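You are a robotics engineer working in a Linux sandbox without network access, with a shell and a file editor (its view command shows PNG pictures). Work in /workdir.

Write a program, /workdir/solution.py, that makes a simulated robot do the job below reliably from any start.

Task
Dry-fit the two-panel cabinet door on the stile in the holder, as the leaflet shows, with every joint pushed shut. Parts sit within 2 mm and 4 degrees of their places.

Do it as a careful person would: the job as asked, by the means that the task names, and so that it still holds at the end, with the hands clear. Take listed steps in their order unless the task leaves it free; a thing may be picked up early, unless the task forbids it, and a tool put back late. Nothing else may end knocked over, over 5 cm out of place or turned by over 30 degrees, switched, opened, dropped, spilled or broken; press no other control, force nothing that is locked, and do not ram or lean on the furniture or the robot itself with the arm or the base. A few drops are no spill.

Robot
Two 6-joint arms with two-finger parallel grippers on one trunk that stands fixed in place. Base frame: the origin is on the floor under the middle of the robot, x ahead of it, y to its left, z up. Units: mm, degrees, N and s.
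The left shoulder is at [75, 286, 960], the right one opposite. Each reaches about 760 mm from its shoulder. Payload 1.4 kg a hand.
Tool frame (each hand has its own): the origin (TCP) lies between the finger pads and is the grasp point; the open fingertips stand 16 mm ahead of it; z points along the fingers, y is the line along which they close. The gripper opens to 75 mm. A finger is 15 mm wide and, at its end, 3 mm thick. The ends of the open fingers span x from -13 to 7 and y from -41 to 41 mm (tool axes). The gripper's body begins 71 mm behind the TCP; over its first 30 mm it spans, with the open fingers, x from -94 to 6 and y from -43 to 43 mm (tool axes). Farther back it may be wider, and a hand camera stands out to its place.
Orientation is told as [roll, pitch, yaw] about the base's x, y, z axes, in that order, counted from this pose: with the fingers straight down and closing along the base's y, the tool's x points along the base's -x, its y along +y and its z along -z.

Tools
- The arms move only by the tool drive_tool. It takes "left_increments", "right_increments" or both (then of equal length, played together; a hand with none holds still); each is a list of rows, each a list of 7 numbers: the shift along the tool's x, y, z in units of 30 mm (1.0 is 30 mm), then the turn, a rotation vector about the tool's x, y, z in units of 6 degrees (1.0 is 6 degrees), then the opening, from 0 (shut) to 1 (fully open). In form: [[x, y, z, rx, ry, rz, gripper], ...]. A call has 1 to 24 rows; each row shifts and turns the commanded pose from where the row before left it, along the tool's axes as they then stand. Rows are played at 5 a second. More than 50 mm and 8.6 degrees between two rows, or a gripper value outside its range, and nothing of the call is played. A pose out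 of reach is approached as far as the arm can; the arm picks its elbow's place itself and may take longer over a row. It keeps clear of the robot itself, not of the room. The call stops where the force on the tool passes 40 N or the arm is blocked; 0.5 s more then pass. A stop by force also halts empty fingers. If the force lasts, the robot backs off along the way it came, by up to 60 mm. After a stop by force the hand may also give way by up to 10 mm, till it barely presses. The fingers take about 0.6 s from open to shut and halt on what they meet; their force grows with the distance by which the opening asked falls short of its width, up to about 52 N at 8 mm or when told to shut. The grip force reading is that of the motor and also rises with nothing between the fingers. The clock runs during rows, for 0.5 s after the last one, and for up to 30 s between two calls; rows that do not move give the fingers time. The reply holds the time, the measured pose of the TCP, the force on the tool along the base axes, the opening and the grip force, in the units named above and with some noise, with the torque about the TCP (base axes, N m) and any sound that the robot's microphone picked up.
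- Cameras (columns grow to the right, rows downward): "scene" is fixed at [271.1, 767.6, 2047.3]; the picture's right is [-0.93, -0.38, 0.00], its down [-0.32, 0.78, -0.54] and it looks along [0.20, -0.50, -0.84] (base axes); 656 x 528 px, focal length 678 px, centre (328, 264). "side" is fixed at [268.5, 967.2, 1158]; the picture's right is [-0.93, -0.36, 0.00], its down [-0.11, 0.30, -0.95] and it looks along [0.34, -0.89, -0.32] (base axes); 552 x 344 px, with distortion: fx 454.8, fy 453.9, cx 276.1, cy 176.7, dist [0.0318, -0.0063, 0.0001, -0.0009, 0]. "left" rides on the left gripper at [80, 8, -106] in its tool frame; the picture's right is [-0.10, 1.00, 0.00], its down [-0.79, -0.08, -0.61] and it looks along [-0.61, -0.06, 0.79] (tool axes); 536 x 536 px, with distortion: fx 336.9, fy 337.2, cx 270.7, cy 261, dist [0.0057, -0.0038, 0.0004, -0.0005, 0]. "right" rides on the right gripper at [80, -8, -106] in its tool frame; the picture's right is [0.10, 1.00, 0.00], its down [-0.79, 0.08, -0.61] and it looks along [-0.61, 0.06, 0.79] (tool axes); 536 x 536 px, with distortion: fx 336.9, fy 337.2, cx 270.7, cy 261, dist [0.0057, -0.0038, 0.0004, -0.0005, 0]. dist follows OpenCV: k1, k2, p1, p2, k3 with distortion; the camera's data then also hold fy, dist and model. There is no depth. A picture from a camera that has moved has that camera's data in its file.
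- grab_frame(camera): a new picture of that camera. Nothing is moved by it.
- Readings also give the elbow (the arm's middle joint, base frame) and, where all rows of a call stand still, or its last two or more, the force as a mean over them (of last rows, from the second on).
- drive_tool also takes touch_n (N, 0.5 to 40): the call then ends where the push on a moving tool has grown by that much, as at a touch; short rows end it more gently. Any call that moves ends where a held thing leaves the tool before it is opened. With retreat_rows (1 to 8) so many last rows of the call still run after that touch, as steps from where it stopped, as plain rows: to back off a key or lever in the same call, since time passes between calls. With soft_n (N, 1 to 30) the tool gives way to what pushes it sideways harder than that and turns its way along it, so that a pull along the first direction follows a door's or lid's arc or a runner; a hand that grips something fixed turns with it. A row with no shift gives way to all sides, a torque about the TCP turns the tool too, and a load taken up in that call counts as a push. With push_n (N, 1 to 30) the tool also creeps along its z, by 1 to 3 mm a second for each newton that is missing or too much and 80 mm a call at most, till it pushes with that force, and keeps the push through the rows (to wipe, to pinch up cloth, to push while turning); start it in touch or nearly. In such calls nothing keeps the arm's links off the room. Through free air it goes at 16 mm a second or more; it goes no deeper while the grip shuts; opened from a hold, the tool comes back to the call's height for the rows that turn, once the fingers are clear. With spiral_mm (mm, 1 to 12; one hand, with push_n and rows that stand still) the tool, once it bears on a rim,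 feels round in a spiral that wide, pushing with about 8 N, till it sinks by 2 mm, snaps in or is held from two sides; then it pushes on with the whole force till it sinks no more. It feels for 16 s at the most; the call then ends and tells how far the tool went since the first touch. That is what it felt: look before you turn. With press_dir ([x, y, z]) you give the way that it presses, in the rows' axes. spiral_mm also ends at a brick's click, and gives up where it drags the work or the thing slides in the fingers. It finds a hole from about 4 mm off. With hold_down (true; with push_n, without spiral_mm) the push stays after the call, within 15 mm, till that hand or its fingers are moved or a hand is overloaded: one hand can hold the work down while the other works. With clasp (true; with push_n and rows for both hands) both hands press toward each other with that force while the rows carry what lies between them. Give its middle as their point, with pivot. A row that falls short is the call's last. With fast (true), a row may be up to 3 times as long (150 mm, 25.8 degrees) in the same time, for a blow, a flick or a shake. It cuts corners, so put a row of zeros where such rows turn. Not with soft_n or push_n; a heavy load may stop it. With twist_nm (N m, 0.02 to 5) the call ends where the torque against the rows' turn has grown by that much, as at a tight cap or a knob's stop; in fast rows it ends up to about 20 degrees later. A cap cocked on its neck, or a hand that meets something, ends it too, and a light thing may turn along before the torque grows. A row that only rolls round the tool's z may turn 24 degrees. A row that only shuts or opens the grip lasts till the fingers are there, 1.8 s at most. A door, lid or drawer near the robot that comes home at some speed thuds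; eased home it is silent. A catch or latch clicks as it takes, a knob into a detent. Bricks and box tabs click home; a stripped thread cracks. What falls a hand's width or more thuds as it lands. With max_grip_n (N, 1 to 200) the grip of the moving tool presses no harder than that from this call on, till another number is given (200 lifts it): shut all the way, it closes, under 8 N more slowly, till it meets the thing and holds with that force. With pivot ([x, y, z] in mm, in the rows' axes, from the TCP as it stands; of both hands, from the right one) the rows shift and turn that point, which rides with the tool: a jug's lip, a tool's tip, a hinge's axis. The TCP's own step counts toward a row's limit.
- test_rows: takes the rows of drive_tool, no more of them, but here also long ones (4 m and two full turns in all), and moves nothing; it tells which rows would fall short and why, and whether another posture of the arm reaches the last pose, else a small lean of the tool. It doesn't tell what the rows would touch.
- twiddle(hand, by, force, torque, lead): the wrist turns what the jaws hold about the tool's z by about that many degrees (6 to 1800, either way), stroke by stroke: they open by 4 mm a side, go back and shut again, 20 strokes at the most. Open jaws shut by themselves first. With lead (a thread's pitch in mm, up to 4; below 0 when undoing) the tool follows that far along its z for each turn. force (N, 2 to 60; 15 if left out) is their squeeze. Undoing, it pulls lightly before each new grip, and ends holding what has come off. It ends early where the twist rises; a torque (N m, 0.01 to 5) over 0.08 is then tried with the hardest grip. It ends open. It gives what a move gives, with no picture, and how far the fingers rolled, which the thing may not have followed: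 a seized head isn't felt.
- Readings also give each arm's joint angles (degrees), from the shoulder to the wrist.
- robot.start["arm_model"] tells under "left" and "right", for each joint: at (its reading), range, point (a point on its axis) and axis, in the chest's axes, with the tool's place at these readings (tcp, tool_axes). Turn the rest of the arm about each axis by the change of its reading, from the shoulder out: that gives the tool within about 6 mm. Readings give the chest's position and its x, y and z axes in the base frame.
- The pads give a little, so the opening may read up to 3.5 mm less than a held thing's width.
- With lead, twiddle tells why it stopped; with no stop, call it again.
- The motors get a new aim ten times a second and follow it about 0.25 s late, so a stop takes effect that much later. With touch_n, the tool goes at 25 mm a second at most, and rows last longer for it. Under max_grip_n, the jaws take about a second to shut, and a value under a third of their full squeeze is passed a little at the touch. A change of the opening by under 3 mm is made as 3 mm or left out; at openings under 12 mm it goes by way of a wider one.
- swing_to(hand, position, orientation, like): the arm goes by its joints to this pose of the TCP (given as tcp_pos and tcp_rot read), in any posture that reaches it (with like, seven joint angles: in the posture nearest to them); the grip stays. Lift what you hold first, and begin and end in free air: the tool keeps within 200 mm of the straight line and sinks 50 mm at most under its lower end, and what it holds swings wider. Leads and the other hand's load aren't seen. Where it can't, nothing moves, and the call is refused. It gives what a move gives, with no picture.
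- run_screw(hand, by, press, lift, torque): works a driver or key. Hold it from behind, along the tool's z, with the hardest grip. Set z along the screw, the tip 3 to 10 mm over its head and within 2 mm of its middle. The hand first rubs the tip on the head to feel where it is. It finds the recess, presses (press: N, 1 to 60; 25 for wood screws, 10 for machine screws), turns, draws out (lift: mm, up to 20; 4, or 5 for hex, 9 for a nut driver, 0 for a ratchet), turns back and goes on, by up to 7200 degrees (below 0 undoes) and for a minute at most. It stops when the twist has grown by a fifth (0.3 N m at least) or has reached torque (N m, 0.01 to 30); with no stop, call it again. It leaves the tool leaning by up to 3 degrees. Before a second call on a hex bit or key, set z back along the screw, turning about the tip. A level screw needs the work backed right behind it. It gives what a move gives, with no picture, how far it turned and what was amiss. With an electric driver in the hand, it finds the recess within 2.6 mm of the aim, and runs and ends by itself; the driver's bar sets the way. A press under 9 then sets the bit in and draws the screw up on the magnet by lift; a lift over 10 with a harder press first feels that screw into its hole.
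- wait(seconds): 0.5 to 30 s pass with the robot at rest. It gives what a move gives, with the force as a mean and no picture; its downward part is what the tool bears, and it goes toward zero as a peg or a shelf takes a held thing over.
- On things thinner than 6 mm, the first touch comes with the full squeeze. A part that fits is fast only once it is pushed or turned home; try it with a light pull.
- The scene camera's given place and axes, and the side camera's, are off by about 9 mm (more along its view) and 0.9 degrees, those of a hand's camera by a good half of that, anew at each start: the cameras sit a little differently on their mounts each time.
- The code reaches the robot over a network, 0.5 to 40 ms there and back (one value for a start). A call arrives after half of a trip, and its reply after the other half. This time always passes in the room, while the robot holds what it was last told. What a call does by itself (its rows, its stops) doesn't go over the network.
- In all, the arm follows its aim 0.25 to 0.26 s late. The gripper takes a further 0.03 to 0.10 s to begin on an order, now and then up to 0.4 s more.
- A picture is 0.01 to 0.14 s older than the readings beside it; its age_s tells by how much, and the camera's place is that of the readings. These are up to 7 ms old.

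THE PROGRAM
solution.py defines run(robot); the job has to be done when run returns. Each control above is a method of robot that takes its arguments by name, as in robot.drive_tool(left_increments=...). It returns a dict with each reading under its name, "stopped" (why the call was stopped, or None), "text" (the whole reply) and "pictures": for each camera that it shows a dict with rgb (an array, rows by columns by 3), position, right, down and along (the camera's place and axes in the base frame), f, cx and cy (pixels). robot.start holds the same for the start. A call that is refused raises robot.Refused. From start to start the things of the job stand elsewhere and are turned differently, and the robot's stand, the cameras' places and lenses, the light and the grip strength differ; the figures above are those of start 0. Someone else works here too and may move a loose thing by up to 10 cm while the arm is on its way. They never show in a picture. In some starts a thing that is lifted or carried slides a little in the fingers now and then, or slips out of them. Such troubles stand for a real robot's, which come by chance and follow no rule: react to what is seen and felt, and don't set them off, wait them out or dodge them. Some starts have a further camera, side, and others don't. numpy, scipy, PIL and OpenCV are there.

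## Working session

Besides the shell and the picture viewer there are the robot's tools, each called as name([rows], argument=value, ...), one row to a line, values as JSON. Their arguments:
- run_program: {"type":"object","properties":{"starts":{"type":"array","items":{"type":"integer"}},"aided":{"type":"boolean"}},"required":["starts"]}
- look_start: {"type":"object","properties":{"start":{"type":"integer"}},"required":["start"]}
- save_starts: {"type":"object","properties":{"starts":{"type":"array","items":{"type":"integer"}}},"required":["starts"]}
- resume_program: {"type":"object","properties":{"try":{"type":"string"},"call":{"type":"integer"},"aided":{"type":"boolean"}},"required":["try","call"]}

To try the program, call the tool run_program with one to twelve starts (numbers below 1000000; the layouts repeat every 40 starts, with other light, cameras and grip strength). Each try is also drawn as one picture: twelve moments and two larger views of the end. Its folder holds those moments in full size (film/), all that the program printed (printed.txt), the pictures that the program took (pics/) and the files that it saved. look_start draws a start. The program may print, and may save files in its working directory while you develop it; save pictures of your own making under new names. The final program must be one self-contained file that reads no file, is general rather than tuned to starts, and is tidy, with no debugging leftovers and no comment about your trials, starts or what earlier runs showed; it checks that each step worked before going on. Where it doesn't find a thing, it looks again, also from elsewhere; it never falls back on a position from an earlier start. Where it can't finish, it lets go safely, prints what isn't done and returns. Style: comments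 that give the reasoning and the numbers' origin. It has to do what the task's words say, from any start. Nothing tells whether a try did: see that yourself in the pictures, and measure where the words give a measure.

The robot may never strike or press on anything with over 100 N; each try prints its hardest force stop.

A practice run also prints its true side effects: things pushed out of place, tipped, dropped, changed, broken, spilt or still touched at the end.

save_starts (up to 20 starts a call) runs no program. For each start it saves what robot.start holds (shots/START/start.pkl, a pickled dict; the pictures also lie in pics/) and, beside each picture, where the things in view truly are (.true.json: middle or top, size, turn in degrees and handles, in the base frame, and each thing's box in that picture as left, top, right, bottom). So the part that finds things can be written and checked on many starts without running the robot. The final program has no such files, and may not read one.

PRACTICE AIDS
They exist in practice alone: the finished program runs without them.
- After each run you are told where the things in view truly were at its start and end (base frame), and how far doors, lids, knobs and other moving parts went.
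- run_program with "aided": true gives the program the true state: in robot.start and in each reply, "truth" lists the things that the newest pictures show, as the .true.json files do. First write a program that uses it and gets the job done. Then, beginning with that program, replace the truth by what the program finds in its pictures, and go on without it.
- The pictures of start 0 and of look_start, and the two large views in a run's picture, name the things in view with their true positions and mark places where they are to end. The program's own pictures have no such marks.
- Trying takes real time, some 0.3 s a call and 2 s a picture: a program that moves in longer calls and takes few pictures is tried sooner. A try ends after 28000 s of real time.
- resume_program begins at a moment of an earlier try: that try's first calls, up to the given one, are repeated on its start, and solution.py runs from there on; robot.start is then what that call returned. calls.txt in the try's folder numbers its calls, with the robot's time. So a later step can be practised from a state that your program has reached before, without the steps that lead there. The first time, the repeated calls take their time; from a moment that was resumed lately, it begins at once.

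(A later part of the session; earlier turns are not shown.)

```bash
cd /workdir; cat src/e_arm.py
```

```text
# ---------------------------------------------------------------------------
# One arm: where it truly is, and how to make its soft joints go where they should
# ---------------------------------------------------------------------------

# The joints act like springs to their aims (N m a degree) and trail them by their friction
# (degrees); both follow from the torques and lags that the readings show.
STIFFNESS = np.array([80, 80, 80, 10, 10, 10]) * DEG
FRICTION = np.array([0.15, 0.42, 0.12, 0.1, 0.15, 0.15])
# Weights that the motors do not allow for may hang at these points: the link, then x, y and z.
BURDENS = np.array([(1, 0, 0, 200), (2, -60, 0, 200), (3, 0, 0, 74), (6, 0, 0, 0), (6, -90, 0, -100),
                    (6, 50, 40, -100), (6, 50, -40, -100)])
# How far the readings may be off: six joint zeros, the shoulder's pose, the tool's pose.
DOUBT = np.array([1.5, 1.5, 1.5, 4, 2, 2, 25, 22, 10, 1, 1, 1.2, 1.5, 1.5, 1.5, 0.6, 0.6, 0.6])
WOBBLE = np.array([1.0, 1.0, 1.0, 0.25, 0.25, 0.25])     # what that model leaves unexplained
LONGEST_LEAD = 215.0                    # with its aim 240 mm ahead, the arm counts as blocked


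class Setback(Exception):
    """A step went wrong in a way that a fresh look and another attempt may mend."""


class NoWay(Setback):
    """A move could not be planned; nothing has moved."""


class Arm:
    def __init__(self, robot, name):
        self.robot, self.name, self.side = robot, name, 1 if name == "left" else -1
        self.mount, self.mounted = camera_mount(self.side), False      # whether that was measured
        self.error, self.doubt, self.sightings = np.zeros(18), np.diag(DOUBT), []
        self.local = np.eye(4)          # what the newest picture adds to the model
        # Why the joints lag: the burdens (N), each joint's friction and the rest (degrees).
        self.causes = np.concatenate([np.zeros(7), FRICTION, np.zeros(6)])
        self.cause_doubt = np.diag(np.concatenate([np.full(7, 1.5), FRICTION / 2, np.full(6, 0.15)]) ** 2)
        self.opening, self.squeeze = OPEN, 200
        self.held = self.grasp = None   # the part in the jaws, and the tool's pose in its frame
        self.gripped = 0.0              # the part's width between the jaws
        self.failures = 0               # setbacks with the present grasp
        self.adrift = True              # whether the robot may aim elsewhere than `aim`
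        self.other = self.parked = None     # the other arm, and the posture in which this one waits
        self.read(robot.start)
        self.aim = self.q

    def read(self, reply):
        def get(key):
            return np.array(reply[f"{self.name}_{key}"], float)

        roll, pitch, yaw = get("tcp_rot")
        joints = np.delete(get("joint angles"), 2)
        # The pose is told more finely than the angles, but is ambiguous near a stretched arm.
        fine, _ = inverse(self.side, pose(rz(yaw) @ ry(pitch) @ rx(roll) @ DOWN, get("tcp_pos")))
        self.q = fine if np.abs(fine - joints).max() < 0.5 else joints
        self.width, self.force = float(get("grip_width")), get("wrist_force")
        self.carry()

    def slipped(self):
        return self.held and self.width < self.gripped - 4.5

    def carry(self):
        if self.held:
            self.held.T = self.tool() @ inv(self.grasp)

    # -- where the arm is

    def model(self, q, error):
        return (exp6(error[..., 6:12]) @ forward(self.side, q + error[..., :6])
                @ exp6(error[..., 12:]))

    def tool(self, q=None):
        return self.local @ self.model(self.q if q is None else q, self.error)

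    def solve(self, T):
        """The readings at which the tool is truly at T, and the leeway (mm) left to the limits."""
        T = inv(self.local @ exp6(self.error[6:12])) @ T @ inv(exp6(self.error[12:]))
        q, stretch = inverse(self.side, T)
        q = q - self.error[:6]
        return q, np.minimum(stretch, 2 * np.minimum(q - LOW, HIGH - q).min(-1))

    def balls(self, q=None, opening=None):
        q = self.q if q is None else q
        base = self.local @ exp6(self.error[6:12])
        frames = links(self.side, q + self.error[:6])
        rest = np.stack([apply(base @ frames[int(n)], p) for n, *p, _ in LINK_BALLS], -2)
        hand = hand_centres(self.tool(q), self.width if opening is None else opening)
        return np.concatenate([hand, rest], -2)

    def laden(self, q, opening):
        """The balls of the arm and of what it holds, and their radii."""
        if not self.held:
            return self.balls(q, opening), ARM_RADII
        kind = self.held.kind
        return (np.vstack([self.balls(q, opening), apply(self.tool(q) @ inv(self.grasp), kind.balls)]),
                np.concatenate([ARM_RADII, kind.radii]))

    def screen(self):
        return Body("hand", hand_shape(round(self.width)), self.tool())

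    def link_screens(self):
        frames = [exp6(self.error[6:12]) @ frame for frame in links(self.side, self.q + self.error[:6])]
        return [Body("link", shape, frames[number]) for number, shape in LINK_SCREENS]

    def camera_doubt(self):
        """The spread of the camera's pose, in its own frame."""
        camera = self.model(self.q, self.error) @ self.mount
        moved = self.model(self.q, self.error + 0.01 * self.doubt.T) @ self.mount
        spread = log6(inv(camera) @ moved).T / 0.01
        return np.linalg.cholesky(spread @ spread.T + np.diag(WOBBLE ** 2))

    def learn(self, camera, covariance):
        """Refits the model to all sightings of the camera's true pose, this one included."""
        weight = np.linalg.inv(np.linalg.cholesky(covariance + np.diag(WOBBLE ** 2)))
        self.sightings = self.sightings[:8] + self.sightings[8:][-50:] + [(self.q, camera, weight)]
        q, seen, weights = map(np.array, zip(*self.sightings))

        def misses(error):
            off = log6(inv(self.model(q, error[..., None, :]) @ self.mount) @ seen)
            return (weights @ off[..., None])[..., 0]

        for _ in range(3):
            miss = misses(self.error)
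            J = ((misses(self.error + np.diag(0.01 * DOUBT)) - miss) / 0.01).reshape(18, -1).T
            trust = np.repeat(1 / (1 + (miss ** 2).sum(1) / 30), 6)[:, None]
            H = J.T @ (trust * J) + np.eye(18)
            step = np.linalg.solve(H, (trust * J).T @ miss.ravel() + self.error / DOUBT)
            self.error = self.error - DOUBT * step
        self.doubt = DOUBT[:, None] * np.linalg.cholesky(np.linalg.inv(H))

    def fix(self, camera):
        self.local = camera @ inv(self.model(self.q, self.error) @ self.mount)

    # -- moving

    def play(self, aims, **options):
        """Sends the joints' aims as rows. After a stop the robot aims at where it stands."""
        aims = np.vstack([self.aim, aims])
        poses = forward(self.side, aims)
        steps = log6(inv(poses[:-1]) @ poses[1:])
        pieces = np.maximum(norm(steps[:, :3]) / 48, norm(steps[:, 3:]) / 8.2).astype(int) + 1
        aims = np.vstack([np.linspace(a, b, n + 1)[1:] for a, b, n in zip(aims, aims[1:], pieces)])
        poses = forward(self.side, np.vstack([self.aim, aims[:24]]))
        steps = log6(inv(poses[:-1]) @ poses[1:]) / (30, 30, 30, 6, 6, 6)
        rows = np.column_stack([steps, np.full(len(steps), self.opening / OPEN)])
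        try:
            reply = self.robot.drive_tool(**{f"{self.name}_increments": rows.tolist()}, **options)
        except self.robot.Refused as refusal:
            raise Setback(f"the {self.name} arm refused to move: {refusal}") from None
        self.aim = aims[:24][-1]
        self.read(reply)
        self.other.read(reply)
        if reply["stopped"]:
            self.aim, self.adrift = self.q, False
            raise Setback(f"the {self.name} arm was stopped: {reply['stopped']}")
        if short := re.search(r"out of reach\D*row (\d+)", reply["text"]):     # the call ended there
            self.aim, self.adrift = aims[int(short[1]) - 1], True
            if norm(self.aim - aims[-1]) > 3:
                raise Setback(f"the {self.name} arm fell short")
        elif len(aims) > 24:
            self.play(aims[24:], **options)

    def anchor(self):
        """Rows only tell steps, so the robot is told in full the pose that it is to aim at."""
        aim = np.clip(self.aim_for(self.q), LOWEST, HIGHEST)
        T = forward(self.side, aim)
        with warnings.catch_warnings():
            warnings.simplefilter("ignore")
            angles = Rotation.from_matrix(T[:3, :3] @ DOWN).as_euler("xyz", degrees=True)
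        with contextlib.suppress(self.robot.Refused):
            reply = self.robot.swing_to(hand=self.name, position=T[:3, 3].tolist(),
                                        orientation=angles.tolist())
            self.aim, self.adrift = aim, False
            self.read(reply)

    def glide(self, aims, speed=30.0, rest=1):
        """Through the given aims at up to `speed` mm a row, starting and ending gently."""
        aims = np.vstack([self.aim, np.clip(aims, LOWEST, HIGHEST)])
        fine = np.vstack([np.linspace(a, b, 8, endpoint=False) for a, b in zip(aims, aims[1:])]
                         + [aims[-1]])
        poses = forward(self.side, fine)
        steps = log6(inv(poses[:-1]) @ poses[1:])
        length = np.maximum(norm(steps[:, :3]), 5 * norm(steps[:, 3:])) / speed
        way = np.concatenate([[0], np.cumsum(length + 1e-9)])
        count = int(np.ceil(way[-1] + min(2.0, way[-1])))
        pace = np.minimum(np.minimum(np.arange(count), np.arange(count)[::-1]) + 1, 3)
        marks = np.cumsum(pace) / pace.sum() * way[-1]
        rows = np.column_stack([np.interp(marks, way, column) for column in fine.T])
        self.play(np.vstack([rows] + [rows[-1]] * rest))

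    def lead(self, q, force, point=PINCH):
        """How far the aims must be ahead of the joints to exert a force at a point of the tool."""
        q = q + self.error[:6]
        return torques(self.side, q, apply(forward(self.side, q), point), force) / STIFFNESS

    def lags(self, q, travel):
        """What each cause adds to the joints' lag, when they have just travelled to q."""
        frames = np.array(links(self.side, q))[BURDENS[:, 0]]
        points = apply(frames, BURDENS[:, None, 1:])[:, 0]
        sags = torques(self.side, q, points, Z) * (np.arange(6) <= BURDENS[:, :1]) / STIFFNESS
        return np.hstack([sags.T, np.diag(np.tanh(travel / 0.15)), np.eye(6)])

    def aim_for(self, q, travel=np.zeros(6)):
        """The aims at which the joints come to rest at q, in free air."""
        load = self.lead(q, Z * self.held.kind.weight, inv(self.grasp)[:3, 3]) if self.held else 0
        return q + self.lags(q, travel) @ self.causes + load

    def learn_lag(self, q, travel):
        """A Kalman step on what the joints have fallen short of q; wild misses count little."""
        H, miss = self.lags(q, travel), q - self.q
        P = self.cause_doubt + np.diag([0] * 13 + [0.03 ** 2] * 6)
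        # The robot's own solution for the joints is a millimetre or so off, more than that when
        # it is put in degrees of a stretched arm.
        slack = inverse(self.side, pose(EYE, 1.5 * EYE) @ forward(self.side, q))[0] - q
        S = H @ P @ H.T + np.diag((0.7 * FRICTION) ** 2) + slack.T @ slack
        gain = P @ H.T @ np.linalg.inv(S) / (1 + miss @ np.linalg.solve(S, miss) / 40)
        self.causes, self.cause_doubt = self.causes + gain @ miss, P - gain @ H @ P

    def give(self, q):
        """How many mm the aim has to go down for each newton of a push, in a stack of postures."""
        ahead = self.tool(q[..., None, :] + np.eye(6))[..., 2, 3] - self.tool(q)[..., None, 2, 3]
        return (ahead ** 2 / DEG / 1000 / STIFFNESS).sum(-1)

    def through(self, path, speed=30.0, free=False, force=0 * Z, point=PINCH):
        """Takes the joints through a path of readings, bearing with a force on what they meet.

        If the path ends in `free` air, it teaches how the joints lag.
        """
        if free and self.adrift:
            self.anchor()
        travels = np.diff([self.q, *path], axis=0)
        self.glide([self.aim_for(q, travel) + self.lead(q, force, point)
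                    for q, travel in zip(path, travels)], speed)
        if free and (self.adrift or norm((self.tool(path[-1]) - self.tool())[:3, 3]) > 14):
            say('ADRIFT', self.name, log6(inv(self.tool(path[-1])) @ self.tool()))
            self.anchor()
            self.glide([self.aim_for(path[-1])])
        elif free:
            log_lag(self, path[-1], travels[-1])
            self.learn_lag(path[-1], travels[-1])

    def straight(self, T, all_the_way=True):
        """The readings along a straight line from here to T, or as far as the arm reaches."""
        start = self.tool()
        way = log6(inv(start) @ T)
        count = int(max(norm(way[:3]) / 12, norm(way[3:]) / 4)) + 1
        path, leeway = self.solve(start @ exp6(np.linspace(0, way, count + 1)[1:]))
        reached = np.logical_and.accumulate(leeway > -3)
        if not reached[-1 if all_the_way else 0]:
            raise NoWay(f"the {self.name} arm does not reach")
        return list(path[reached])

    def move(self, T, speed=12.0, **options):
        self.through(self.straight(T), speed, **options)

    def retreat(self, T):
        self.through(self.straight(T, False), 12)

    def settle(self, T, within=1.2, tries=4, points=(PINCH,), free=True):
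        """Moves to T and nudges until some points of the tool are there: the joints stick and slip."""
        self.move(T, 12 if free else 3, free=free)
        goal, _ = self.solve(T)  # dev
        for attempt in range(tries):
            miss = norm((apply(self.tool(), points) - apply(T, points)) * (1, 1, 0.5)).max()
            if miss < within:
                break
            if miss > 6: say('FAR', attempt, self.name, log6(inv(T) @ self.tool()), goal - self.q, self.force)
            if miss > 8 and attempt > 1:
                raise Setback(f"something holds the {self.name} arm back")
            nudge = exp6(0.8 * log6(inv(self.tool()) @ T))
            before = self.q  # dev
            self.glide([inverse(self.side, forward(self.side, self.aim) @ nudge)[0]])
            log_lag(self, goal, self.q - before, 'nudge')

    def shove(self, travel, force, point=PINCH, aside=0 * Z, sway=1.0):
        """Pushes down through a point of the tool, on something that may give by `travel`.

        The push swings round the vertical, as the joints' friction would else cant the part;
        `sway` scales that swing across the door.
        """
        q, _ = self.solve(shift(z=-np.linspace(0, travel, 24)) @ self.tool())
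        give = self.give(q[-1])
        force = min(force, LONGEST_LEAD / give)
        ramp = int(force * give / 40) + 1
        down = np.interp(range(24), (-1, ramp, 22 - ramp, 22), (0, force, force, 2))
        swing = np.interp(range(24), (ramp - 1, 20 - ramp, 22 - ramp), (0, 1, 0))[:, None]
        circle = rz(65 * np.arange(24))[..., 0] * (sway, 1, 0)
        forces = swing * (min(force / 3, 2 + force / 12) * circle + aside) - np.outer(down, Z)
        with contextlib.suppress(Setback):
            self.play(np.clip(q + self.aim_for(q[-1]) - q[-1] + self.lead(q[-1], forces, point),
                              LOWEST, HIGHEST))
        self.adrift |= force * give > 100       # the robot does not follow aims so far ahead exactly
        self.relax(-Z, point)

    def relax(self, force=0 * Z, point=PINCH):
        self.glide([self.aim_for(self.q) + self.lead(self.q, force, point)])

    def jaws(self, opening, squeeze=200):
        self.opening, options = float(np.clip(opening, 0, OPEN)), {}
        if squeeze != self.squeeze:
            self.squeeze = options["max_grip_n"] = squeeze
        self.play([self.aim] * 3, **options)
```

```bash
cd /workdir; ./mo 225 97 100 101 102 103 105 -s 0.6; ls runs | tail -5; tail -30 runs/050_start225/printed.txt
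```

```text
049_start197
050_start185
050_start225
051_start188
052_start188
EXC
calls 328
```

View /workdir/dev/m.png

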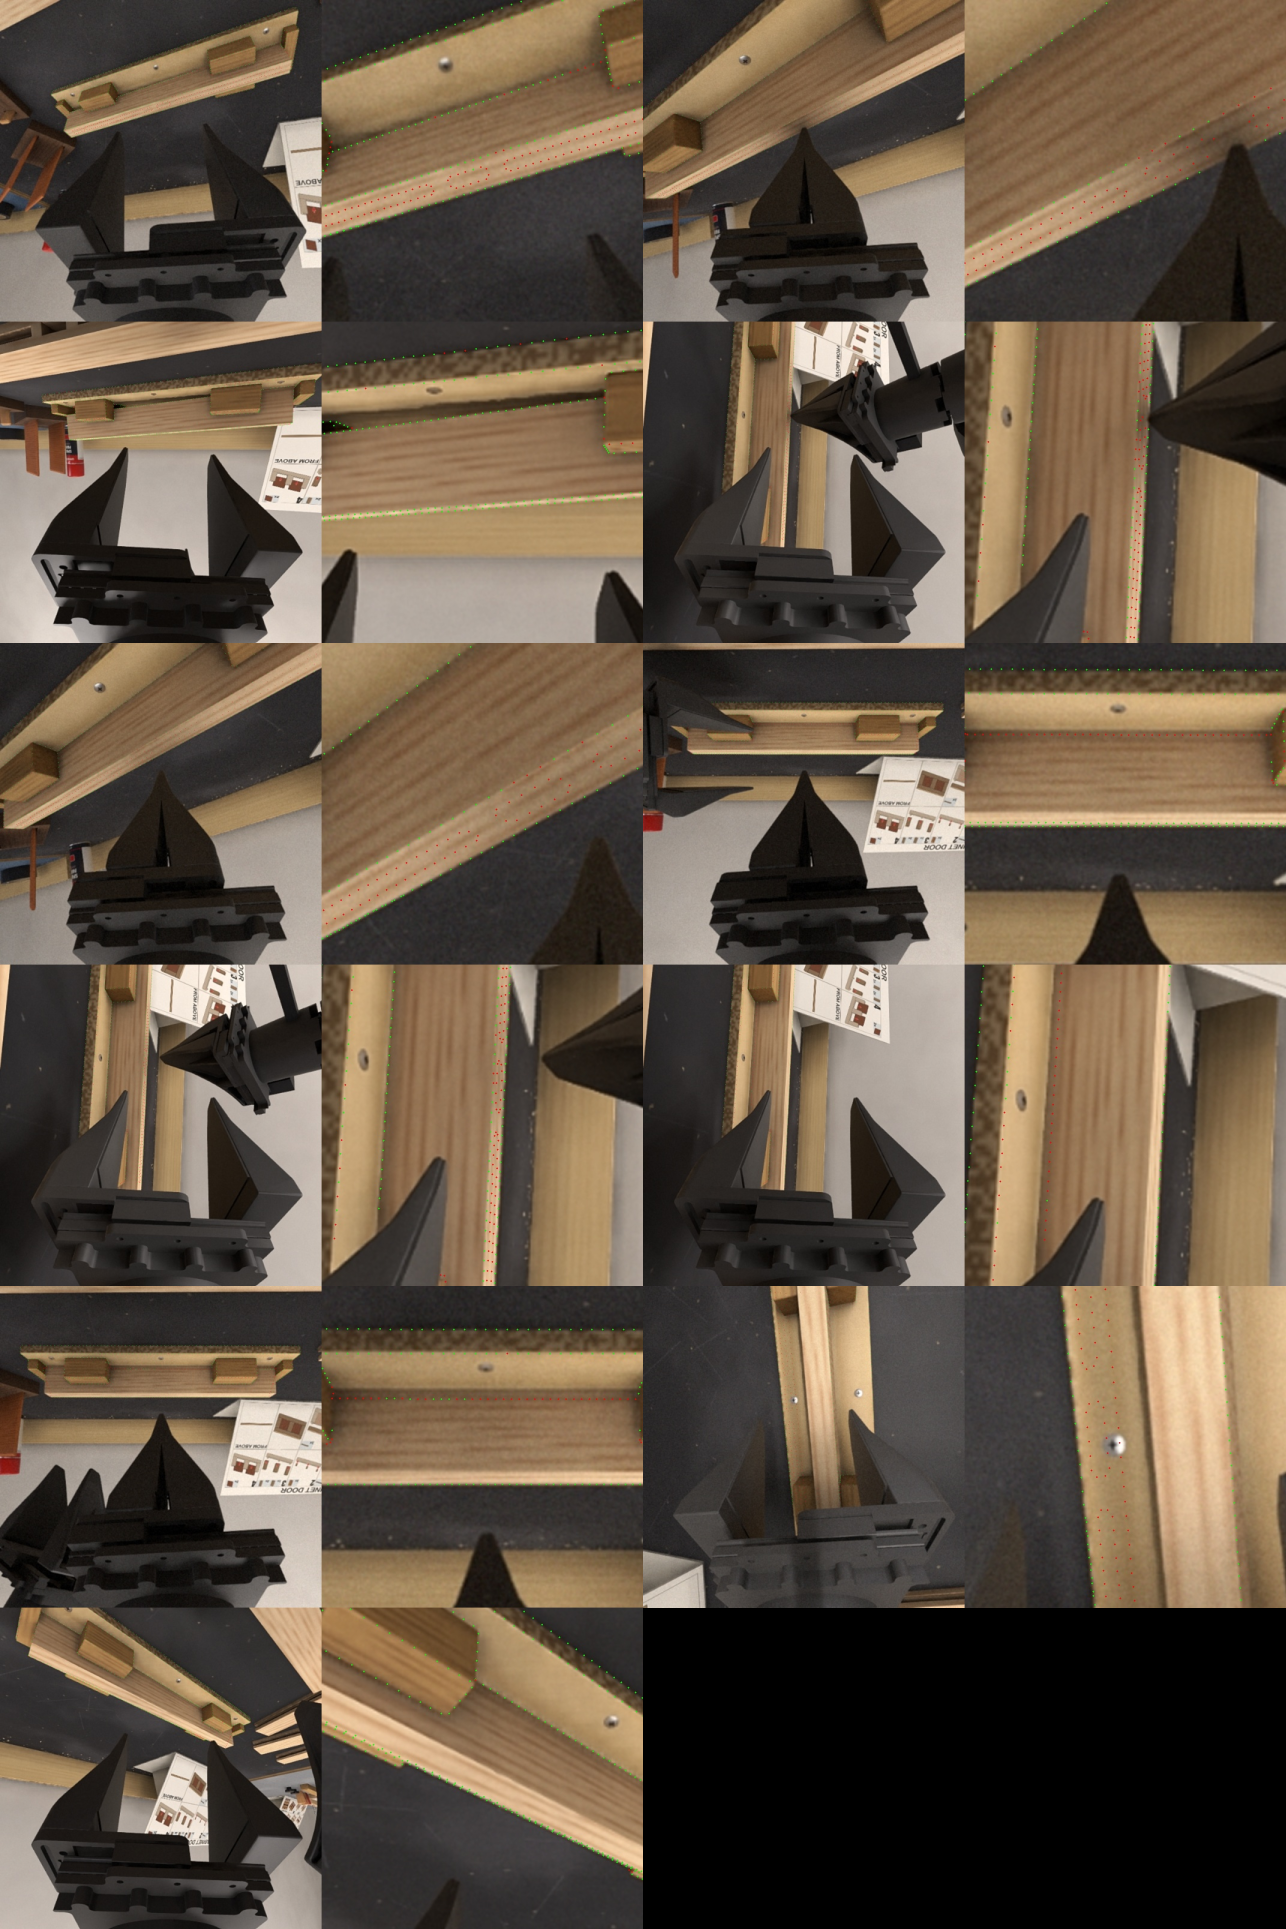

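```bash
cd /workdir; ./trc 225 | grep "groove\|rake\|plan \|clamped\|examine" | cut -c1-200; echo; ./trc 185 | grep "groove\|rake\|plan \|clamped\|examine" | cut -c1-200; grep -n "GROOVE_SHADE\|groove_contrast" src/*.py
```

```text
[43] examine stand right share 0.91/246 like 0.87 [661.5 -307.5 753.9 0.3 -0.2 -63.4]
[45] examine block right share 0.87/281 like 0.93 [489. -290.9 749.6 -0.1 0. -97.9]
[47] examine stile right share 0.93/428 like 1.00 [408.9 30.8 750.4 69.4 -68.9 -69.2]
[49] examine stile right share 0.94/223 like 1.00 [409.2 30.9 750.5 -69.1 69.1 -69.1]
[57] examine stile right share 0.98/260 like 1.00 [408.9 30.9 750.8 -68.9 68.8 -69.1]
[62] examine stile left share 0.98/180 like 0.98 [668.3 168.8 750.9 -67.2 71.7 -72.4]
[64] examine stile left share 0.99/210 like 1.00 [668.8 168.3 750.8 -67.3 71.6 -72.2]
[69] examine stile right share 0.79/134 like 0.67 [669.4 168.2 750.3 67.9 -72.3 -71.6]
[74] examine stile left share 0.99/191 like 1.00 [669.3 169.1 750.5 -67.2 71.5 -72.5]
[76] examine rail left share 0.87/145 like 0.98 [498.3 273.8 749.9 74.5 -59.9 -59.7]
[79] groove rail 1 32 [57.9 69.5 57. 50.2 48.7] 0.76
[79] examine rail left share 0.85/234 like 1.00 [497.4 275.5 750.4 74.8 -60.5 -60.2]
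[81] examine rail left share 0.89/232 like 1.00 [537.2 382.5 750.4 66.8 -73.5 -74.4]
[83] examine rail left share 0.90/224 like 1.00 [532. 509.2 750.5 72.3 -64.8 -65.5]
[86] groove rail -1 13 [45.7 53.2 50.2 51.7 54.1] 1.01
[86] examine rail left share 0.95/163 like 0.86 [532. 501.9 750.9 72.3 -65.2 -64.7]
[89] rake 0.3 left 0 [669.3 169.1 750.5 -67.2 71.5 -72.5] [718.4 326.2 763.3 104.3 97.7 39.5] [([419.0, 37.0, 750.0], -89.0, 90), ([677.0, 176.0, 750.0], -93.0, 90)]
[99] raked [7. -0.1 8.5] [9. 0.2 -1.1]
[106] examine stile left share 0.97/207 like 0.98 [664.8 169.8 750.8 -72.3 63.6 -64.3]
[108] examine stile left share 0.99/222 like 1.00 [665. 169.6 750.8 -72.3 63.5 -64.2]
[113] examine stile right share 0.98/147 like 0.67 [665.8 168.8 750.3 -72.2 63.4 -64.]
[117] examine stile left share 0.97/185 like 1.00 [665.2 169.9 750.6 -72.2 63.4 -64.2]
[117] rake 0.1 left 0 [665.2 169.9 750.6 -72.2 63.4 -64.2] [680. 337.3 764.5 95.9 109. 15.1] [([419.0, 37.0, 750.0], -89.0, 90), ([673.0, 177.0, 750.0], -82.0, 90)]
[127] raked [9.7 3.9 10.9] [2.1 1. 1.5]
[134] examine stile left share 0.99/219 like 1.00 [676.9 174. 750.8 -76.8 54.9 -55.4]
[136] examine stile left share 0.98/237 like 1.00 [677.2 174.7 750.6 -76.8 54.8 -55.6]
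[141] examine stile right share 0.98/194 like 0.67 [678.2 174.1 750.1 -77. 54.8 -55.1]
[146] examine stile left share 0.97/202 like 1.00 [677.6 175. 750.4 -76.8 55. -55.4]
[146] rake -0.1 left 0 [677.6 175. 750.4 -76.8 55. -55.4] [658.6 338.7 765.1 -119.7 102.6 -24.6] [([419.0, 37.0, 750.0], -89.0, 90), ([685.0, 182.0, 750.0], -71.0, 90)]
[160] raked [12.5 10.1 8.8] [3. 1.9 0.3]
[167] examine stile left share 0.96/207 like 1.00 [698. 188.7 750.4 -83. 39.1 -39.6]
[169] examine stile left share 0.98/208 like 0.94 [696.6 190.2 750.4 -83.1 39.2 -39.7]
[174] examine stile right share 0.97/207 like 1.00 [697.9 188.2 750.4 -83.3 38.9 -38.9]
[179] examine stile left share 1.00/174 like 1.00 [697. 190.6 750.2 83.9 -39.6 -39.2]
[179] rake -0.0 left 0 [697. 190.6 750.2 83.9 -39.6 -39.2] [621.4 338. 761.1 -128.3 108.4 -14.3] [([419.0, 37.0, 750.0], -89.0, 90), ([704.0, 198.0, 750.0], -50.0, 90)]
[189] raked [13.6 15.7 10.5] [8.8 2.9 0.2]
[196] examine stile left share 0.96/188 like 0.88 [714.9 209.2 750.3 -87.3 23.6 -23.9]
[199] examine stile left share 0.96/204 like 0.99 [713.9 210.5 750.7 87.8 -23.7 -23.5]
[204] examine stile right share 0.99/162 like 0.97 [713.3 209.2 750.6 -87.5 23.7 -24.1]
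[209] examine stile left share 0.86/178 like 0.88 [714.1 210.6 750.3 88.3 -23.7 -23.4]
[209] plan 4.7 left [-65.5 9.5 0. -29.6 110.4 -110.4] {'lean': 10, 'slant': 0, 'spare': 25.0, 'cost': 0.16000000000000003} None
[217] clamped 44.6 [-4.5 0. -6.7 -0. -0.6 0.]
[219] plan 2.7 left [-64.9 15.3 0. -31. 110.1 -109.5] None None
[233] plan 0.9 right [28.9 -9.6 -0.1 15.8 119.1 119.2] None (np.float64(-4.0), 21)
[299] plan 7.1 left [-7. 0. 20.1 173.9 -0. 46.6] {'lean': 47, 'slant': 0, 'spare': 43.5, 'cost': 3.5343999999999998} (np.float64(8.0), 23)
[312] clamped 20.3 [-4.8 0. 10.1 0. -0.3 -0.]
[324] plan 1.7 left [-8.6 -0.2 18. -173.5 -1.8 -45.6] None (np.float64(8.0), 23)

[41] examine stand right share 0.83/304 like 0.91 [672.3 -295.6 753.8 0.1 -0.4 -63.]
[43] examine block right share 0.73/269 like 0.96 [499. -280.4 749. -0.2 -0.1 -97.2]
[47] examine stile left share 0.92/428 like 1.00 [417.7 41. 750.7 69.5 -69.1 -68.9]
[49] examine stile left share 0.94/220 like 1.00 [417.7 39.7 750.7 -69.2 68.6 -69.]
[53] examine stile right share 0.94/395 like 0.98 [417.3 40.7 750.8 69.7 -69.3 -68.7]
[58] examine stile left share 0.93/179 like 1.00 [418.2 39.6 750.5 -69.5 68.7 -69.]
[61] examine stile left share 0.98/181 like 0.99 [675.8 179.6 750.9 -67.3 71.3 -72.1]
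[63] examine stile left share 0.98/206 like 1.00 [676.4 179.1 750.7 -67.3 71.2 -71.9]
[68] examine stile right share 0.94/150 like 0.67 [677.4 178.9 750.2 -67. 71.2 -72.]
[73] examine stile left share 0.99/189 like 1.00 [676.8 180.1 750.5 -67. 71. -72.1]
[75] examine rail left share 0.93/142 like 0.95 [503.8 286.2 751.4 74.8 -59.4 -60.3]
[78] examine rail left share 0.86/234 like 1.00 [504.2 285.3 750.6 74.9 -59.9 -60.2]
[82] examine rail right share 0.92/215 like 0.97 [504.5 285.9 749.8 74.5 -60.5 -60.1]
[87] examine rail left share 0.96/162 like 0.94 [503.7 285.4 750.7 75.1 -60. -58.9]
[90] examine rail left share 0.86/229 like 1.00 [544.5 389.1 751.8 66.4 -73.5 -73.7]
[92] examine rail left share 0.92/222 like 1.00 [538.4 518.9 750.6 72.5 -64.6 -65.5]
[94] examine rail left share 0.84/237 like 1.00 [540.3 515.5 750.6 72.6 -64.1 -65.5]
[99] examine rail right share 0.94/146 like 0.99 [538. 513.2 750.6 72.7 -63.8 -65.]
[104] groove rail -1 25 [62.7 76.8 71.3 72.2 77.5] 1.02
[104] examine rail left share 0.86/179 like 1.00 [538.8 509.9 750.8 72. -64.9 -64.9]
[106] rake 0.3 left 0 [676.8 180.1 750.5 -67. 71. -72.1] [724.6 337.6 763. 103.9 98.2 39.7] [([419.0, 37.0, 750.0], -89.0, 90), ([677.0, 176.0, 750.0], -93.0, 90)]
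[118] raked [7.4 1.1 8.1] [3.6 -0.3 -0.1]
[125] examine stile left share 0.97/206 like 0.99 [673.1 181. 750.7 -72.5 62.9 -63.6]
[127] examine stile left share 0.98/222 like 1.00 [673. 180.6 750.9 -72.4 62.7 -63.6]
[132] examine stile right share 0.96/148 like 0.67 [673.8 179.6 750.3 -72.4 62.7 -63.4]
[136] examine stile left share 0.96/187 like 1.00 [673.4 180.8 750.5 -72.3 62.6 -63.6]
[136] rake 0.1 left 0 [673.4 180.8 750.5 -72.3 62.6 -63.6] [685.1 349.5 764.2 103.9 100.7 11.5] [([419.0, 37.0, 750.0], -89.0, 90), ([674.0, 177.0, 750.0], -82.0, 90)]
[146] raked [11.6 4.4 11.1] [2.1 1.3 1.4]
[153] examine stile left share 0.97/218 like 1.00 [682.8 183.5 750.7 -76.1 55.8 -56.3]
[155] examine stile left share 0.98/237 like 1.00 [682.7 185. 750.5 -76.1 55.8 -56.6]
[160] examine stile right share 0.98/193 like 0.67 [683.2 184.2 750.2 -76.3 55.9 -56.5]
[165] examine stile left share 0.98/202 like 1.00 [683.1 185.2 750.9 -76.3 55.9 -56.6]
[165] rake -0.1 left 0 [683.1 185.2 750.9 -76.3 55.9 -56.6] [668.6 348.3 765.9 -126.3 92.8 -22.3] [([419.0, 37.0, 750.0], -89.0, 90), ([683.0, 181.0, 750.0], -72.0, 90)]
[182] raked [10.5 6. 9.3] [2.4 1.5 2.3]
[189] examine stile left share 0.97/225 like 1.00 [695.4 193.7 750.7 -80.7 45.8 -46.5]
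[192] examine stile left share 0.97/210 like 1.00 [695.7 194.7 751.3 81.6 -46.4 -45.7]
[197] examine stile right share 0.98/204 like 1.00 [696.2 191.6 750.6 -80.8 45.6 -45.9]
[202] groove stile -1 17 [135.7 117.3 134.9 129.2 127.7] 1.01
[202] examine stile left share 0.98/214 like 1.00 [695.8 193.7 750.6 -80.4 45.6 -46.5]
[202] plan 5.1 left [-37.5 -9.5 -0. 29.6 110.4 110.4] {'lean': 13, 'slant': 8, 'spare': 20.0, 'cost': 1.4304000000000001} (np.float64(-11.0), 24)
[216] clamped 45.1 [-7.4 0. -8.7 -0. 1. 0.]
[218] plan 2.2 left [-35.3 -17.8 0. 27.6 109.4 110.7] None (np.float64(-11.0), 24)
[302] examine stile left share 0.96/255 like 0.98 [618.1 45. 792.5 -67. 72.2 -72.5]
[304] groove stile -1 15 [159.3 149.9 166.7 162.4 154.2] 1.00
[304] examine stile left share 0.97/249 like 0.95 [618.5 45.6 792.6 -66.9 72.1 -72.9]
[304] plan 2.9 left [29.2 -10.6 0. 15.7 119.3 119.3] {'lean': 30, 'slant': 0, 'spare': 35.0, 'cost': 1.44} (np.float64(-8.0), 23)
[319] plan 3.0 left [29.2 -10.6 0. 15.7 119.3 119.3] {'lean': 30, 'slant': 0, 'spare': 35.0, 'cost': 1.44} (np.float64(-8.0), 23)
src/i_skills.py:42:            wrong = part.kind.lopsided and groove_contrast(cell, views, part) < -0.06
src/j_fitting.py:40:        if height == 7 and seat.kind.lopsided and groove_contrast(cell, views, arm.held) < -0.06:
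src/k_finding.py:12:GROOVE_SHADE = 0.85                                 # grooves show darker than this, grain lighter
src/k_finding.py:331:def groove_contrast(cell, views, part):
src/k_finding.py:349:            total += side * (GROOVE_SHADE - light[2:].min() / light[:2].mean()) * (light.max() > 40)
src/k_finding.py:402:                grooved = grooved + groove_contrast(cell, views, body) * out
```

```bash
cd /workdir; cat src/k_finding.py
```

```text
# ---------------------------------------------------------------------------
# Finding things anywhere on the bench
# ---------------------------------------------------------------------------

BENCH = np.array([(-275, -640), (400, 640)])        # the bench top, measured from the holder
WORKTOP = np.array([(-275, -620), (270, 620)])      # that part of it where an arm can get at things
REACHED = np.array([(-175, -250), (175, 250)])      # where a holder can be, measured from MIDDLE
SURE, LIKELY = 0.55, 0.38                           # true finds have a merit of 0.5 to 0.9
MOUNTING = np.array([9, 9, 15, 0.9, 0.9, 0.9])      # how far the scene camera is off its data
GROOVE_SHADE = 0.85                                 # grooves show darker than this, grain lighter
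UNKNOWN = 0.35                                      # the share of any colour where nothing is seen


def ramp(value, low, high):
    return np.clip((value - low) / (high - low), 0, 1)


def materials(view, centre):
    """How much each pixel looks like each material. The grey bench sets the white balance."""
    rgb = cv2.GaussianBlur(view.rgb.astype(np.float32), (0, 0), 1.0) + 1
    spots = np.column_stack(grid(range(-200, 300, 10), range(-560, 561, 10), [TABLE])) + (*centre, 0)
    u, v = view.project(spots[view.shows(spots)]).astype(int).T
    samples = rgb[v, u][np.argsort(rgb[v, u].sum(1))]
    clipped = ramp(rgb.max(2), 225, 250)                # overexposed wood turns white
    rgb /= np.median(samples[len(samples) // 10:len(samples) * 6 // 10], axis=0)
    light, (r, g, b) = rgb.mean(2), np.moveaxis(rgb / rgb.sum(2, keepdims=True), 2, 0)
    # Against the bench, r - b is 0.06 to 0.2 for wood and over 0.26 for the stained panels.
    orange, red = ramp(r - b, 0.21, 0.27), ramp(r - g, 0.32, 0.4)
    wood = ramp(r - b + 0.05 * clipped, 0.035, 0.075) * (1 - orange)
    return {"wood": wood * ramp(light, 1.1, 1.9),
            "beech": ramp(r - b + 0.05 * clipped, 0.06, 0.1) * ramp(light, 1.3, 2.0),
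            "brown": wood * (1 - ramp(light, 1.9, 2.4)), "orange": orange * (1 - red),
            "white": (1 - ramp(r - b, 0.1, 0.16)) * ramp(light, 1.6, 2.4)}


def sample(view, image, points):
    """The image's values where the points are seen (... x n x 3)."""
    uv = view.project(points.astype(np.float32)).astype(np.float32).reshape(-1, points.shape[-2], 2)
    values = [cv2.remap(image, uv[at:at + 30000], None, cv2.INTER_NEAREST, borderValue=UNKNOWN)
              for at in range(0, len(uv), 30000)]
    return np.concatenate(values).reshape(points.shape[:-1])


def carried(group, motion):
    """Copies of a group of bodies, moved; the first carries the others."""
    copies = [copy.copy(body) for body in group]
    for body in copies:
        body.T, body.carrier = motion @ body.T, None if body is copies[0] else copies[0]
    return copies


def surface(body):
    """Points spread over a body's top, or over its face if it is a sheet."""
    points = np.column_stack(grid(*[np.linspace(-0.75, 0.75, 3 + int(h / 60)) * h
                                    for h in body.shape.half])) + body.shape.middle
    if body.shape is LEAFLET:
        points[:, 1] = 0.57 * points[:, 2] - 96
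    points = apply(body.T, points)
    if body.shape is not LEAFLET and body.carrier is None:
        points[:, 2] = apply(body.T, body.shape.hulls[0])[:, 2].max()
    elif body.carrier:
        points = points[points[:, 2] > points[:, 2].mean() + 1]
    return np.unique(points.round(), axis=0)


class Search:
    """Looks through one picture. What known bodies cover counts neither for nor against a find."""

    def __init__(self, cell, view):
        self.cell, self.view = cell, view
        self.colours = materials(view, cell.centre)

    def uncovered(self, but=()):
        covered = np.zeros(self.view.rgb.shape[:2], np.uint8)
        for body in self.cell.bodies + self.view.screens:
            for hull in body.shape.hulls if body not in but else ():
                points = apply(body.T, hull)
                if (apply(inv(self.view.T), points)[:, 2] > 5).all():
                    cv2.fillConvexPoly(covered, cv2.convexHull(
                        self.view.project(points).round().astype(np.int32)), 1)
        return {name: np.where(covered, UNKNOWN, image) for name, image in self.colours.items()}

    def filling(self, colours, group, places):
        """How well the bodies' own colours fill them, with the group shifted to each place."""
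        return np.mean([sample(self.view, colours[body.shape.colour], surface(body) + places[:, None])
                        .mean(1) for body in group], 0)

    def guesses(self, colours, group, count):
        """The likeliest places for a group: its colours lie inside its outline, and not outside."""
        view, found, kept = copy.copy(self.view), [], []
        view.screens, size = [], norm(group[0].shape.half[:2] if group[0].shape is LEAFLET
                                      else group[0].shape.half)
        step = np.clip(size / 12, 3, 12)
        area = self.cell.centre + {HOLDER: REACHED, LEAFLET: BENCH}.get(group[0].shape, WORKTOP)
        places = np.column_stack(grid(*(np.arange(*ends, step) for ends in area.T), [0]))
        middle = sample(view, cv2.dilate(colours[group[-1].shape.colour], np.ones((9, 9))),
                        (places + group[0].T[:3, 3] + Z * group[0].shape.middle[2])[:, None])
        places = places[(middle[:, 0] >= UNKNOWN) | (len(group) > 1)]
        eye, sight = view.T[:3, 3], view.T[:3, 2]
        ahead = (eye + sight * (TABLE - eye[2]) / min(sight[2], -0.3)) * (1, 1, 0)
        lopsided = norm(sum(body.T[:2, 3] for body in group)) > 12      # a tray that is partly empty
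        for yaw in np.arange(-180, 180 * lopsided, min(step / size / DEG, 15)) if len(places) else ():
            turned = carried(group, pose(rz(yaw)))
            filled = self.filling(colours, turned, places)
            index = np.argsort(-filled)[:1500]
            near, score = places[index], filled[index] / 2
            probe = carried(turned, shift(*ahead))
            for body in probe:
                edges = Edges(view, body, probe)
                index = np.flatnonzero(edges.outline)
                index = index[::len(index) // 36 + 1]
                for sign in (1, -1) if len(index) else ():
                    points = edges.P[index] - ahead - sign * 0.75 * step * unit(edges.rate[index])
                    score += sign / len(probe) * sample(view, colours[body.shape.colour],
                                                        points + near[:, None]).mean(1)
            found += [(score[i], *near[i, :2], yaw) for i in np.argsort(-score)[:60]]
        for _, x, y, yaw in sorted(found, reverse=True):
            if len(kept) < count and all(np.hypot(x - a, y - b) + abs(np.sin((yaw - c) * DEG)) * size
                                         > 2 * step for a, b, c in kept):
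                kept.append((x, y, yaw))
                yield carried(group, pose(rz(yaw), (x, y, 0)))

    def likeness(self, colours, group):
        """Near 1 if a group's colours fill it and, for a loose part, do not go on past its ends."""
        lead, spill = group[0], 0
        if isinstance(lead, Part):
            line = np.outer((8, 14, 20, 26) + lead.shape.half.max(), EYE[lead.shape.half.argmax()])
            spill = sample(self.view, colours[lead.shape.colour], apply(lead.T, [line, -line])).mean(1)
        return np.sqrt(self.filling(colours, group, 0 * EYE)[0]) * (1 - ramp(np.max(spill), 0.6, 1) / 3)

    def merit(self, group, colours, mm=6):
        """Fits a group to the picture; near 1 if all its edges and its colours are there."""
        lead = group[0]
        # Until the holder is found, the camera's own error goes into the bench's height and tilt.
        level = [mm / 6, 0.3, 0.3] if self.cell.holder else [12, 1.5, 1.5]
        freedom = Freedom(group, pose(EYE, lead.T[:3, 3]),
                          [mm, mm, *level, min(mm, 9) / norm(lead.shape.half) / DEG])
        scene = list(dict.fromkeys(self.cell.bodies + group))
        share, length = Fit([self.view], group, scene, [freedom], mm).support()
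        return share * length / (length + 2) * self.likeness(colours, group)

    def gone(self, group):
        """Whether a group should show in the picture, and does not."""
        points, eye = surface(group[0]), self.view.T[:3, 3]
        others = [body for body in self.cell.bodies if body not in group] + self.view.screens
        if (self.view.shows(points) & (first_hit(eye, points, others) > 1)).mean() < 0.6:
            return False
        before = [body.T for body in group]
        merit = self.merit(group, self.uncovered(group), 5 if group[0].examined else 12)
        moved = norm(before[0][:3, 3] - group[0].T[:3, 3])
        if merit < 0.5 or moved > 4: say('still', group[0].name, '%.2f' % merit, moved.round())
        if group[0].examined and moved < 8:     # what the hands' cameras told is more exact
            for body, T in zip(group, before):
                body.T = T
        else:
            group[0].examined = False
        return merit < 0.75 * LIKELY

    def best(self, group):
        """The merit of the group's likeliest place, in any of its stances, and a copy of it there."""
        colours, cell = self.uncovered(), self.cell
        lead = group[0]
        rivals = [(self.merit(guess, colours, max(6, norm(lead.shape.half) / 12)), guess)
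                  for stance in stances(group)
                  for guess in self.guesses(colours, stance, 4 if cell.holder else 12)]
        rivals = [(merit, guess) for merit, guess in rivals if not overlaps(core(guess[0]), cell.bodies) and (
            not isinstance(lead, Part) or abs(at_rest(cell, guess[0]) - guess[0].T)[2, 3] < 7)]
        # A part may also be in the seat that is next to be filled, or have dropped back into its tray.
        places = [(seat.T, None) for seat in cell.open_seats()[:1] if seat.kind.shape is lead.shape]
        if isinstance(lead, Part) and lead.home and lead.home[0] in cell.bodies:
            places.append((lead.home[0].T @ lead.home[1], lead.home[0]))
        for T, tray in places:
            guess = [Body(lead.name, lead.shape, T, tray)]
            if not overlaps(core(guess[0]), [body for body in cell.bodies if body.shape is lead.shape]):
                rivals.append((self.merit(guess, self.uncovered([tray, cell.holder]), 1.5), guess))
        # A find that a close look has not borne out is trusted less the next time.
        rivals = [(merit - 0.12 * sum(name == lead.name and norm(place - guess[0].T[:3, 3]) < 30
                                      for name, place in cell.mirages), guess) for merit, guess in rivals]
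        merit, found = max(rivals, key=lambda rival: rival[0], default=(0, None))
        say('find', group[0].name, '%.2f' % merit, found and log6(found[0].T))
        return merit, found


def find(cell, group, pictures, allowance=0.0):
    """Goes through the pictures until one shows the group for sure; else the best find must do.

    Returns the view in which it was found, or None.
    """
    best, found, view = LIKELY - allowance, [], None
    for search in pictures:
        merit, guess = search.best(group)
        if merit > best:
            best, found, view = merit, guess, search.view
        if best > SURE - allowance:
            break
    if found:
        for body, twin in zip(group, found):
            body.T = twin.T
        group[0].carrier = found[0].carrier
        cell.bodies += group
        cell.missing[:] = [other for other in cell.missing if other[0] is not group[0]]
    return view


def stances(group):
    """The ways in which a group can rest, each placed at the origin.

    A stile may also be on the holder's plate, or have toppled onto its blocks.
    """
    lead = group[0]
    if not isinstance(lead, Part):
        return [carried(group, shift(z=lead.T[2, 3]) @ inv(lead.T))]
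    ways = [(rx(90), 0), (EYE, 0)] + {STILE: [(rx(90), PLATE), (EYE, PLATE), (rx(90), PLATE + BLOCKS)],
                                      PANEL: []}.get(lead.shape, [(ry(90), 0)])
    return [[Body(lead.name, lead.shape, pose(R, Z * (TABLE + up + np.abs(R[2]) @ lead.shape.half)))]
            for R, up in ways]


def core(body):
    axis = body.shape.half.argmax()
    return apply(body.T, body.shape.middle
                 + np.outer(np.linspace(-0.8, 0.8, 20), EYE[axis] * body.shape.half))


def at_rest(cell, body):
    """The body's pose when it is set down on the bench, or on the holder if it is over that."""
    along, across, _ = np.abs(apply(inv(cell.holder.T), core(body))).T
    height = TABLE + PLATE * ((along < HOLDER.half[0]) & (across < HOLDER.half[1])).any()
    if abs(body.T[2, 1]) > 0.7 and ((np.abs(along - 110) < 30) & (across < 34)).any():
        height += BLOCKS                # lying flat, it does not fit between them
    return shift(z=height + np.abs(body.T[2, :3]) @ body.shape.half - body.T[2, 3]) @ body.T


def scene_view(cell):
    """A picture from the scene camera, which is first set right against what is well known."""
    for arm in cell.arms:
        cell.park(arm)
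    view = cell.picture("scene")
    known = [body for body in cell.bodies if (body.carrier or body).examined]
    share = 1.0 if cell.scene is None else 0.5
    view.T = view.T if cell.scene is None else cell.scene
    if known:
        fit = Fit([view], known, cell.bodies, [Freedom([view], view.T, share * MOUNTING)], 25 * share)
        if fit.support()[0] < 0.4:
            fit.place(0 * fit.x)
        cell.scene = view.T
    return view


def searches(cell):
    """One picture after the other: the hands' cameras look where the scene camera is not enough."""
    yield Search(cell, scene_view(cell))
    for x, y in ((110, 0), (-90, 0), (-90, 300), (200, 300), (-90, -330), (150, -330)):
        arm = cell.right if y < 0 else cell.left
        with contextlib.suppress(Setback):
            cell.park(arm.other)
            calibrate(cell, arm)
            points = (*cell.centre, TABLE) + corners((x - 90, y - 130, 0), (x + 90, y + 130, 0))
            cell.watch(arm, points, dips=(40, 52, 64), ranges=(340, 420, 500))
            views = [cell.view(arm)]
            if cell.holder:
                cell.look([arm], views=views)
            yield Search(cell, views[0])


def survey(cell):
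    """Checks that everything is still where it was, searches for what is not, and examines that."""
    def needed(group):
        return group[-1].shape not in (BLOCK, STAND) or group[0] in cell.displaced

    def size(body):
        return norm(body.shape.half)

    for _ in range(3):
        pictures, = itertools.tee(searches(cell), 1)    # each copy of this begins at the first one
        first = next(copy.copy(pictures))
        for body in cell.leaders():
            if not (body.jammed and body.examined) and first.gone(cell.group(body)):
                cell.lose(body)
        # Big things come first, as a small one may look like a piece of a big one.
        for group in sorted(cell.missing, key=lambda group: -size(group[0])):
            find(cell, group, copy.copy(pictures) if needed(group) else [first])
        for arm in cell.arms:
            calibrate(cell, arm)
        for body in sorted(cell.leaders(), key=lambda body: body.T[1, 3]):
            if not body.examined and body.shape is not LEAFLET:
                examine(cell, body)
        lacking = [group[0] for group in cell.missing if needed(group)]
        if not lacking:
            return
    for body in cell.leaders():
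        if isinstance(body, Part) and size(body) < max(map(size, lacking)):
            cell.lose(body)
    del cell.mirages[::2]
    raise Setback("not found: " + ", ".join(body.name for body in lacking))


def find_holder(cell):
    """All else is measured from the holder, so an error in its place does no harm."""
    cell.holder, cell.scene, cell.bodies = None, None, []
    holder = Body("holder", HOLDER, shift(z=TABLE + 34.5))
    view = find(cell, [holder], searches(cell), 0.05)
    if not view:
        raise Setback("the holder is not found")
    # It stands level on the bench; that it seems not to is the camera's error.
    level = pose(rz(log6(holder.T)[5]), (*holder.T[:2, 3], TABLE + 34.5))
    view.T, holder.T = level @ inv(holder.T) @ view.T, level
    Fit([view], [holder], [holder], [on_bench(holder, 30, 3), Freedom([view], view.T, MOUNTING)], 6)
    cell.holder, cell.seats, holder.examined = holder, seats(holder), True
    cell.mirages.append((holder.name, holder.T[:3, 3]))


def calibrate(cell, arm):
    """Learns where the arm's camera and fingers truly are, from five views of the holder."""
    postures = []
    if not arm.mounted:
        cell.park(arm.other)
        cell.find_fingers(arm)
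    while cell.holder and len(arm.sightings) < 5:
        cell.park(arm.other)
        if len(postures) == 10:
            raise Setback(f"the {arm.name} camera does not find the holder")
        cell.watch(arm, apply(cell.holder.T, np.outer((-150, -50, 50, 150), X)), fresh=postures,
                   ranges=(190, 260, 340, 420))
        postures.append(arm.q)
        cell.look([arm], [], 30 if arm.sightings else 70)


def groove_contrast(cell, views, part):
    """Above zero if a part's only groove is on the face where it is thought to be, else below.

    A face's middle is compared with its rims, which works in the shade too, where edges fade.
    """
    half, total = part.shape.half, 0
    along, out = (X, Z) if part.shape is STILE else (Z, X)
    for view, side in itertools.product(views, (1, -1)):
        line = np.outer(np.linspace(-0.85, 0.85, 40), along * half) + side * out * half
        strips = apply(part.T, line + np.outer((-6.8, 6.8, -2, 0, 2), Y)[:, None])
        eye, (a, b) = view.T[:3, 3], view.project(strips[:2])
        seen = np.abs((unit(np.gradient(a, axis=0)) * (b - a)[:, ::-1]) @ (1, -1)) > 7     # pixels wide
        for strip, body in itertools.product(strips[:2], cell.bodies + view.screens):
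            # What has been seen only from afar may hide more than it is thought to.
            doubt = 0 if body is part else 2 if (body.carrier or body).examined or body in view.screens else 8
            seen &= view.shows(strip) & (first_hit(eye, strip, [body], doubt) > 1)
        if seen.sum() > 10:
            light = np.median(sample(view, view.channels[..., 0], strips[:, seen]), 1)
            total += side * (GROOVE_SHADE - light[2:].min() / light[:2].mean()) * (light.max() > 40)
            say('groove', part.name, side, seen.sum(), light, '%.2f' % (light[2:].min() / light[:2].mean()))
    return total


def rivals(cell, part):
    """All the ways in which a part that was seen from afar may truly lie, with their freedoms."""
    axis = part.shape.half.argmax()
    kinds = (NARROW_KIND, WIDE_KIND) if part.name == "rail" else (part.kind,)
    start = part.T
    for kind, roll in itertools.product(kinds, range(0, 360, 30)):
        rolled = start @ pose(turn(axis, roll))
        if roll < 180 or kind in (STILE_KIND, NARROW_KIND):
            part.kind, part.T = kind, rolled
            if roll % 90 == 0:
                part.T = at_rest(cell, part)
                yield cell.resting(part, 5), 1.0
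            # It may also be propped up on something, which is less likely.
            part.T = rolled
            yield Freedom([part], rolled, [5, 5, 5, *(3 + 6 * EYE[axis])]), 0.93


def examine(cell, body):
    """A close look from the side shows just how a thing lies, and which face has the grooves."""
    group, postures, single = cell.group(body), [], isinstance(body, Part)
    found, grooved = body.T[:3, 3], 0 * Z       # the way that the groove faces, summed over the views
    arms = sorted(cell.arms, key=lambda arm: -arm.side * (body.T[1, 3] - cell.holder.T[1, 3]))
    # Seen from above, a groove's lit wall looks like the wood beside it.
    low = (24, 32) if single else (40, 52)
    for arm, dips in ((arms[0], low), (arms[0], (36, 48)), (arms[1], low), (arms[0], (44, 60))):
        cell.park(arm.other)
        try:
            cell.watch(arm, np.vstack([apply(b.T, b.shape.vertices) for b in group]), fresh=postures,
                       across=[body.T[:3, body.shape.half.argmax()] * single], dips=dips,
                       ranges=(220, 280, 350, 420))
        except Setback:
            continue
        postures.append(arm.q)
        views = [cell.view(arm)]
        cell.look([arm], views=views)
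        fit = Fit(views, group, cell.bodies, cell.loose(body, 12), 45)
        (share, length), clear = fit.support(), True
        if single:
            results = []
            for freedom, likelihood in rivals(cell, body):
                trial = Fit(views, group, cell.bodies, [freedom], 14)
                results.append((trial.evidence(group) * likelihood, trial.support(), body.kind, body.T))
            evidence, (share, length), body.kind, body.T = max(results, key=lambda result: result[0])
            margin = min(evidence - e for e, _, kind, T in results
                         if kind is not body.kind or abs(T[:3, 1] @ body.T[:3, 1]) < 0.77)
            clear = margin > 0.02 * evidence + 1
            if body.kind.lopsided:
                out = body.T[:3, 2 if body.shape is STILE else 0]
                grooved = grooved + groove_contrast(cell, views, body) * out
                body.T = body.T if grooved @ out >= 0 else body.T @ TWIST
                clear &= abs(grooved @ out) > 0.06 or dips[0] > 40
            say('   ', 'ev %.0f margin %.1f' % (evidence, margin), body.shape.half)
        search = Search(cell, views[0])
        likeness = search.likeness(search.uncovered(group), group)
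        say('examine', body.name, arm.name, 'share %.2f/%d like %.2f' % (share, length, likeness), log6(body.T)); show(views, group, cell.bodies)
        # The dark trays' edges are faint; in front of a known body the colours tell little.
        if (share * likeness < (0.6 if single and share < 0.88 else 0.35 if single else 0.4)
                or length < norm(body.shape.half) / 2
                or overlaps(core(body), [other for other in cell.bodies if other not in group])):
            fit.place(0 * fit.x)
        elif clear:
            body.examined = True
            return
    cell.mirages.append((body.name, found))
    cell.lose(body)
```

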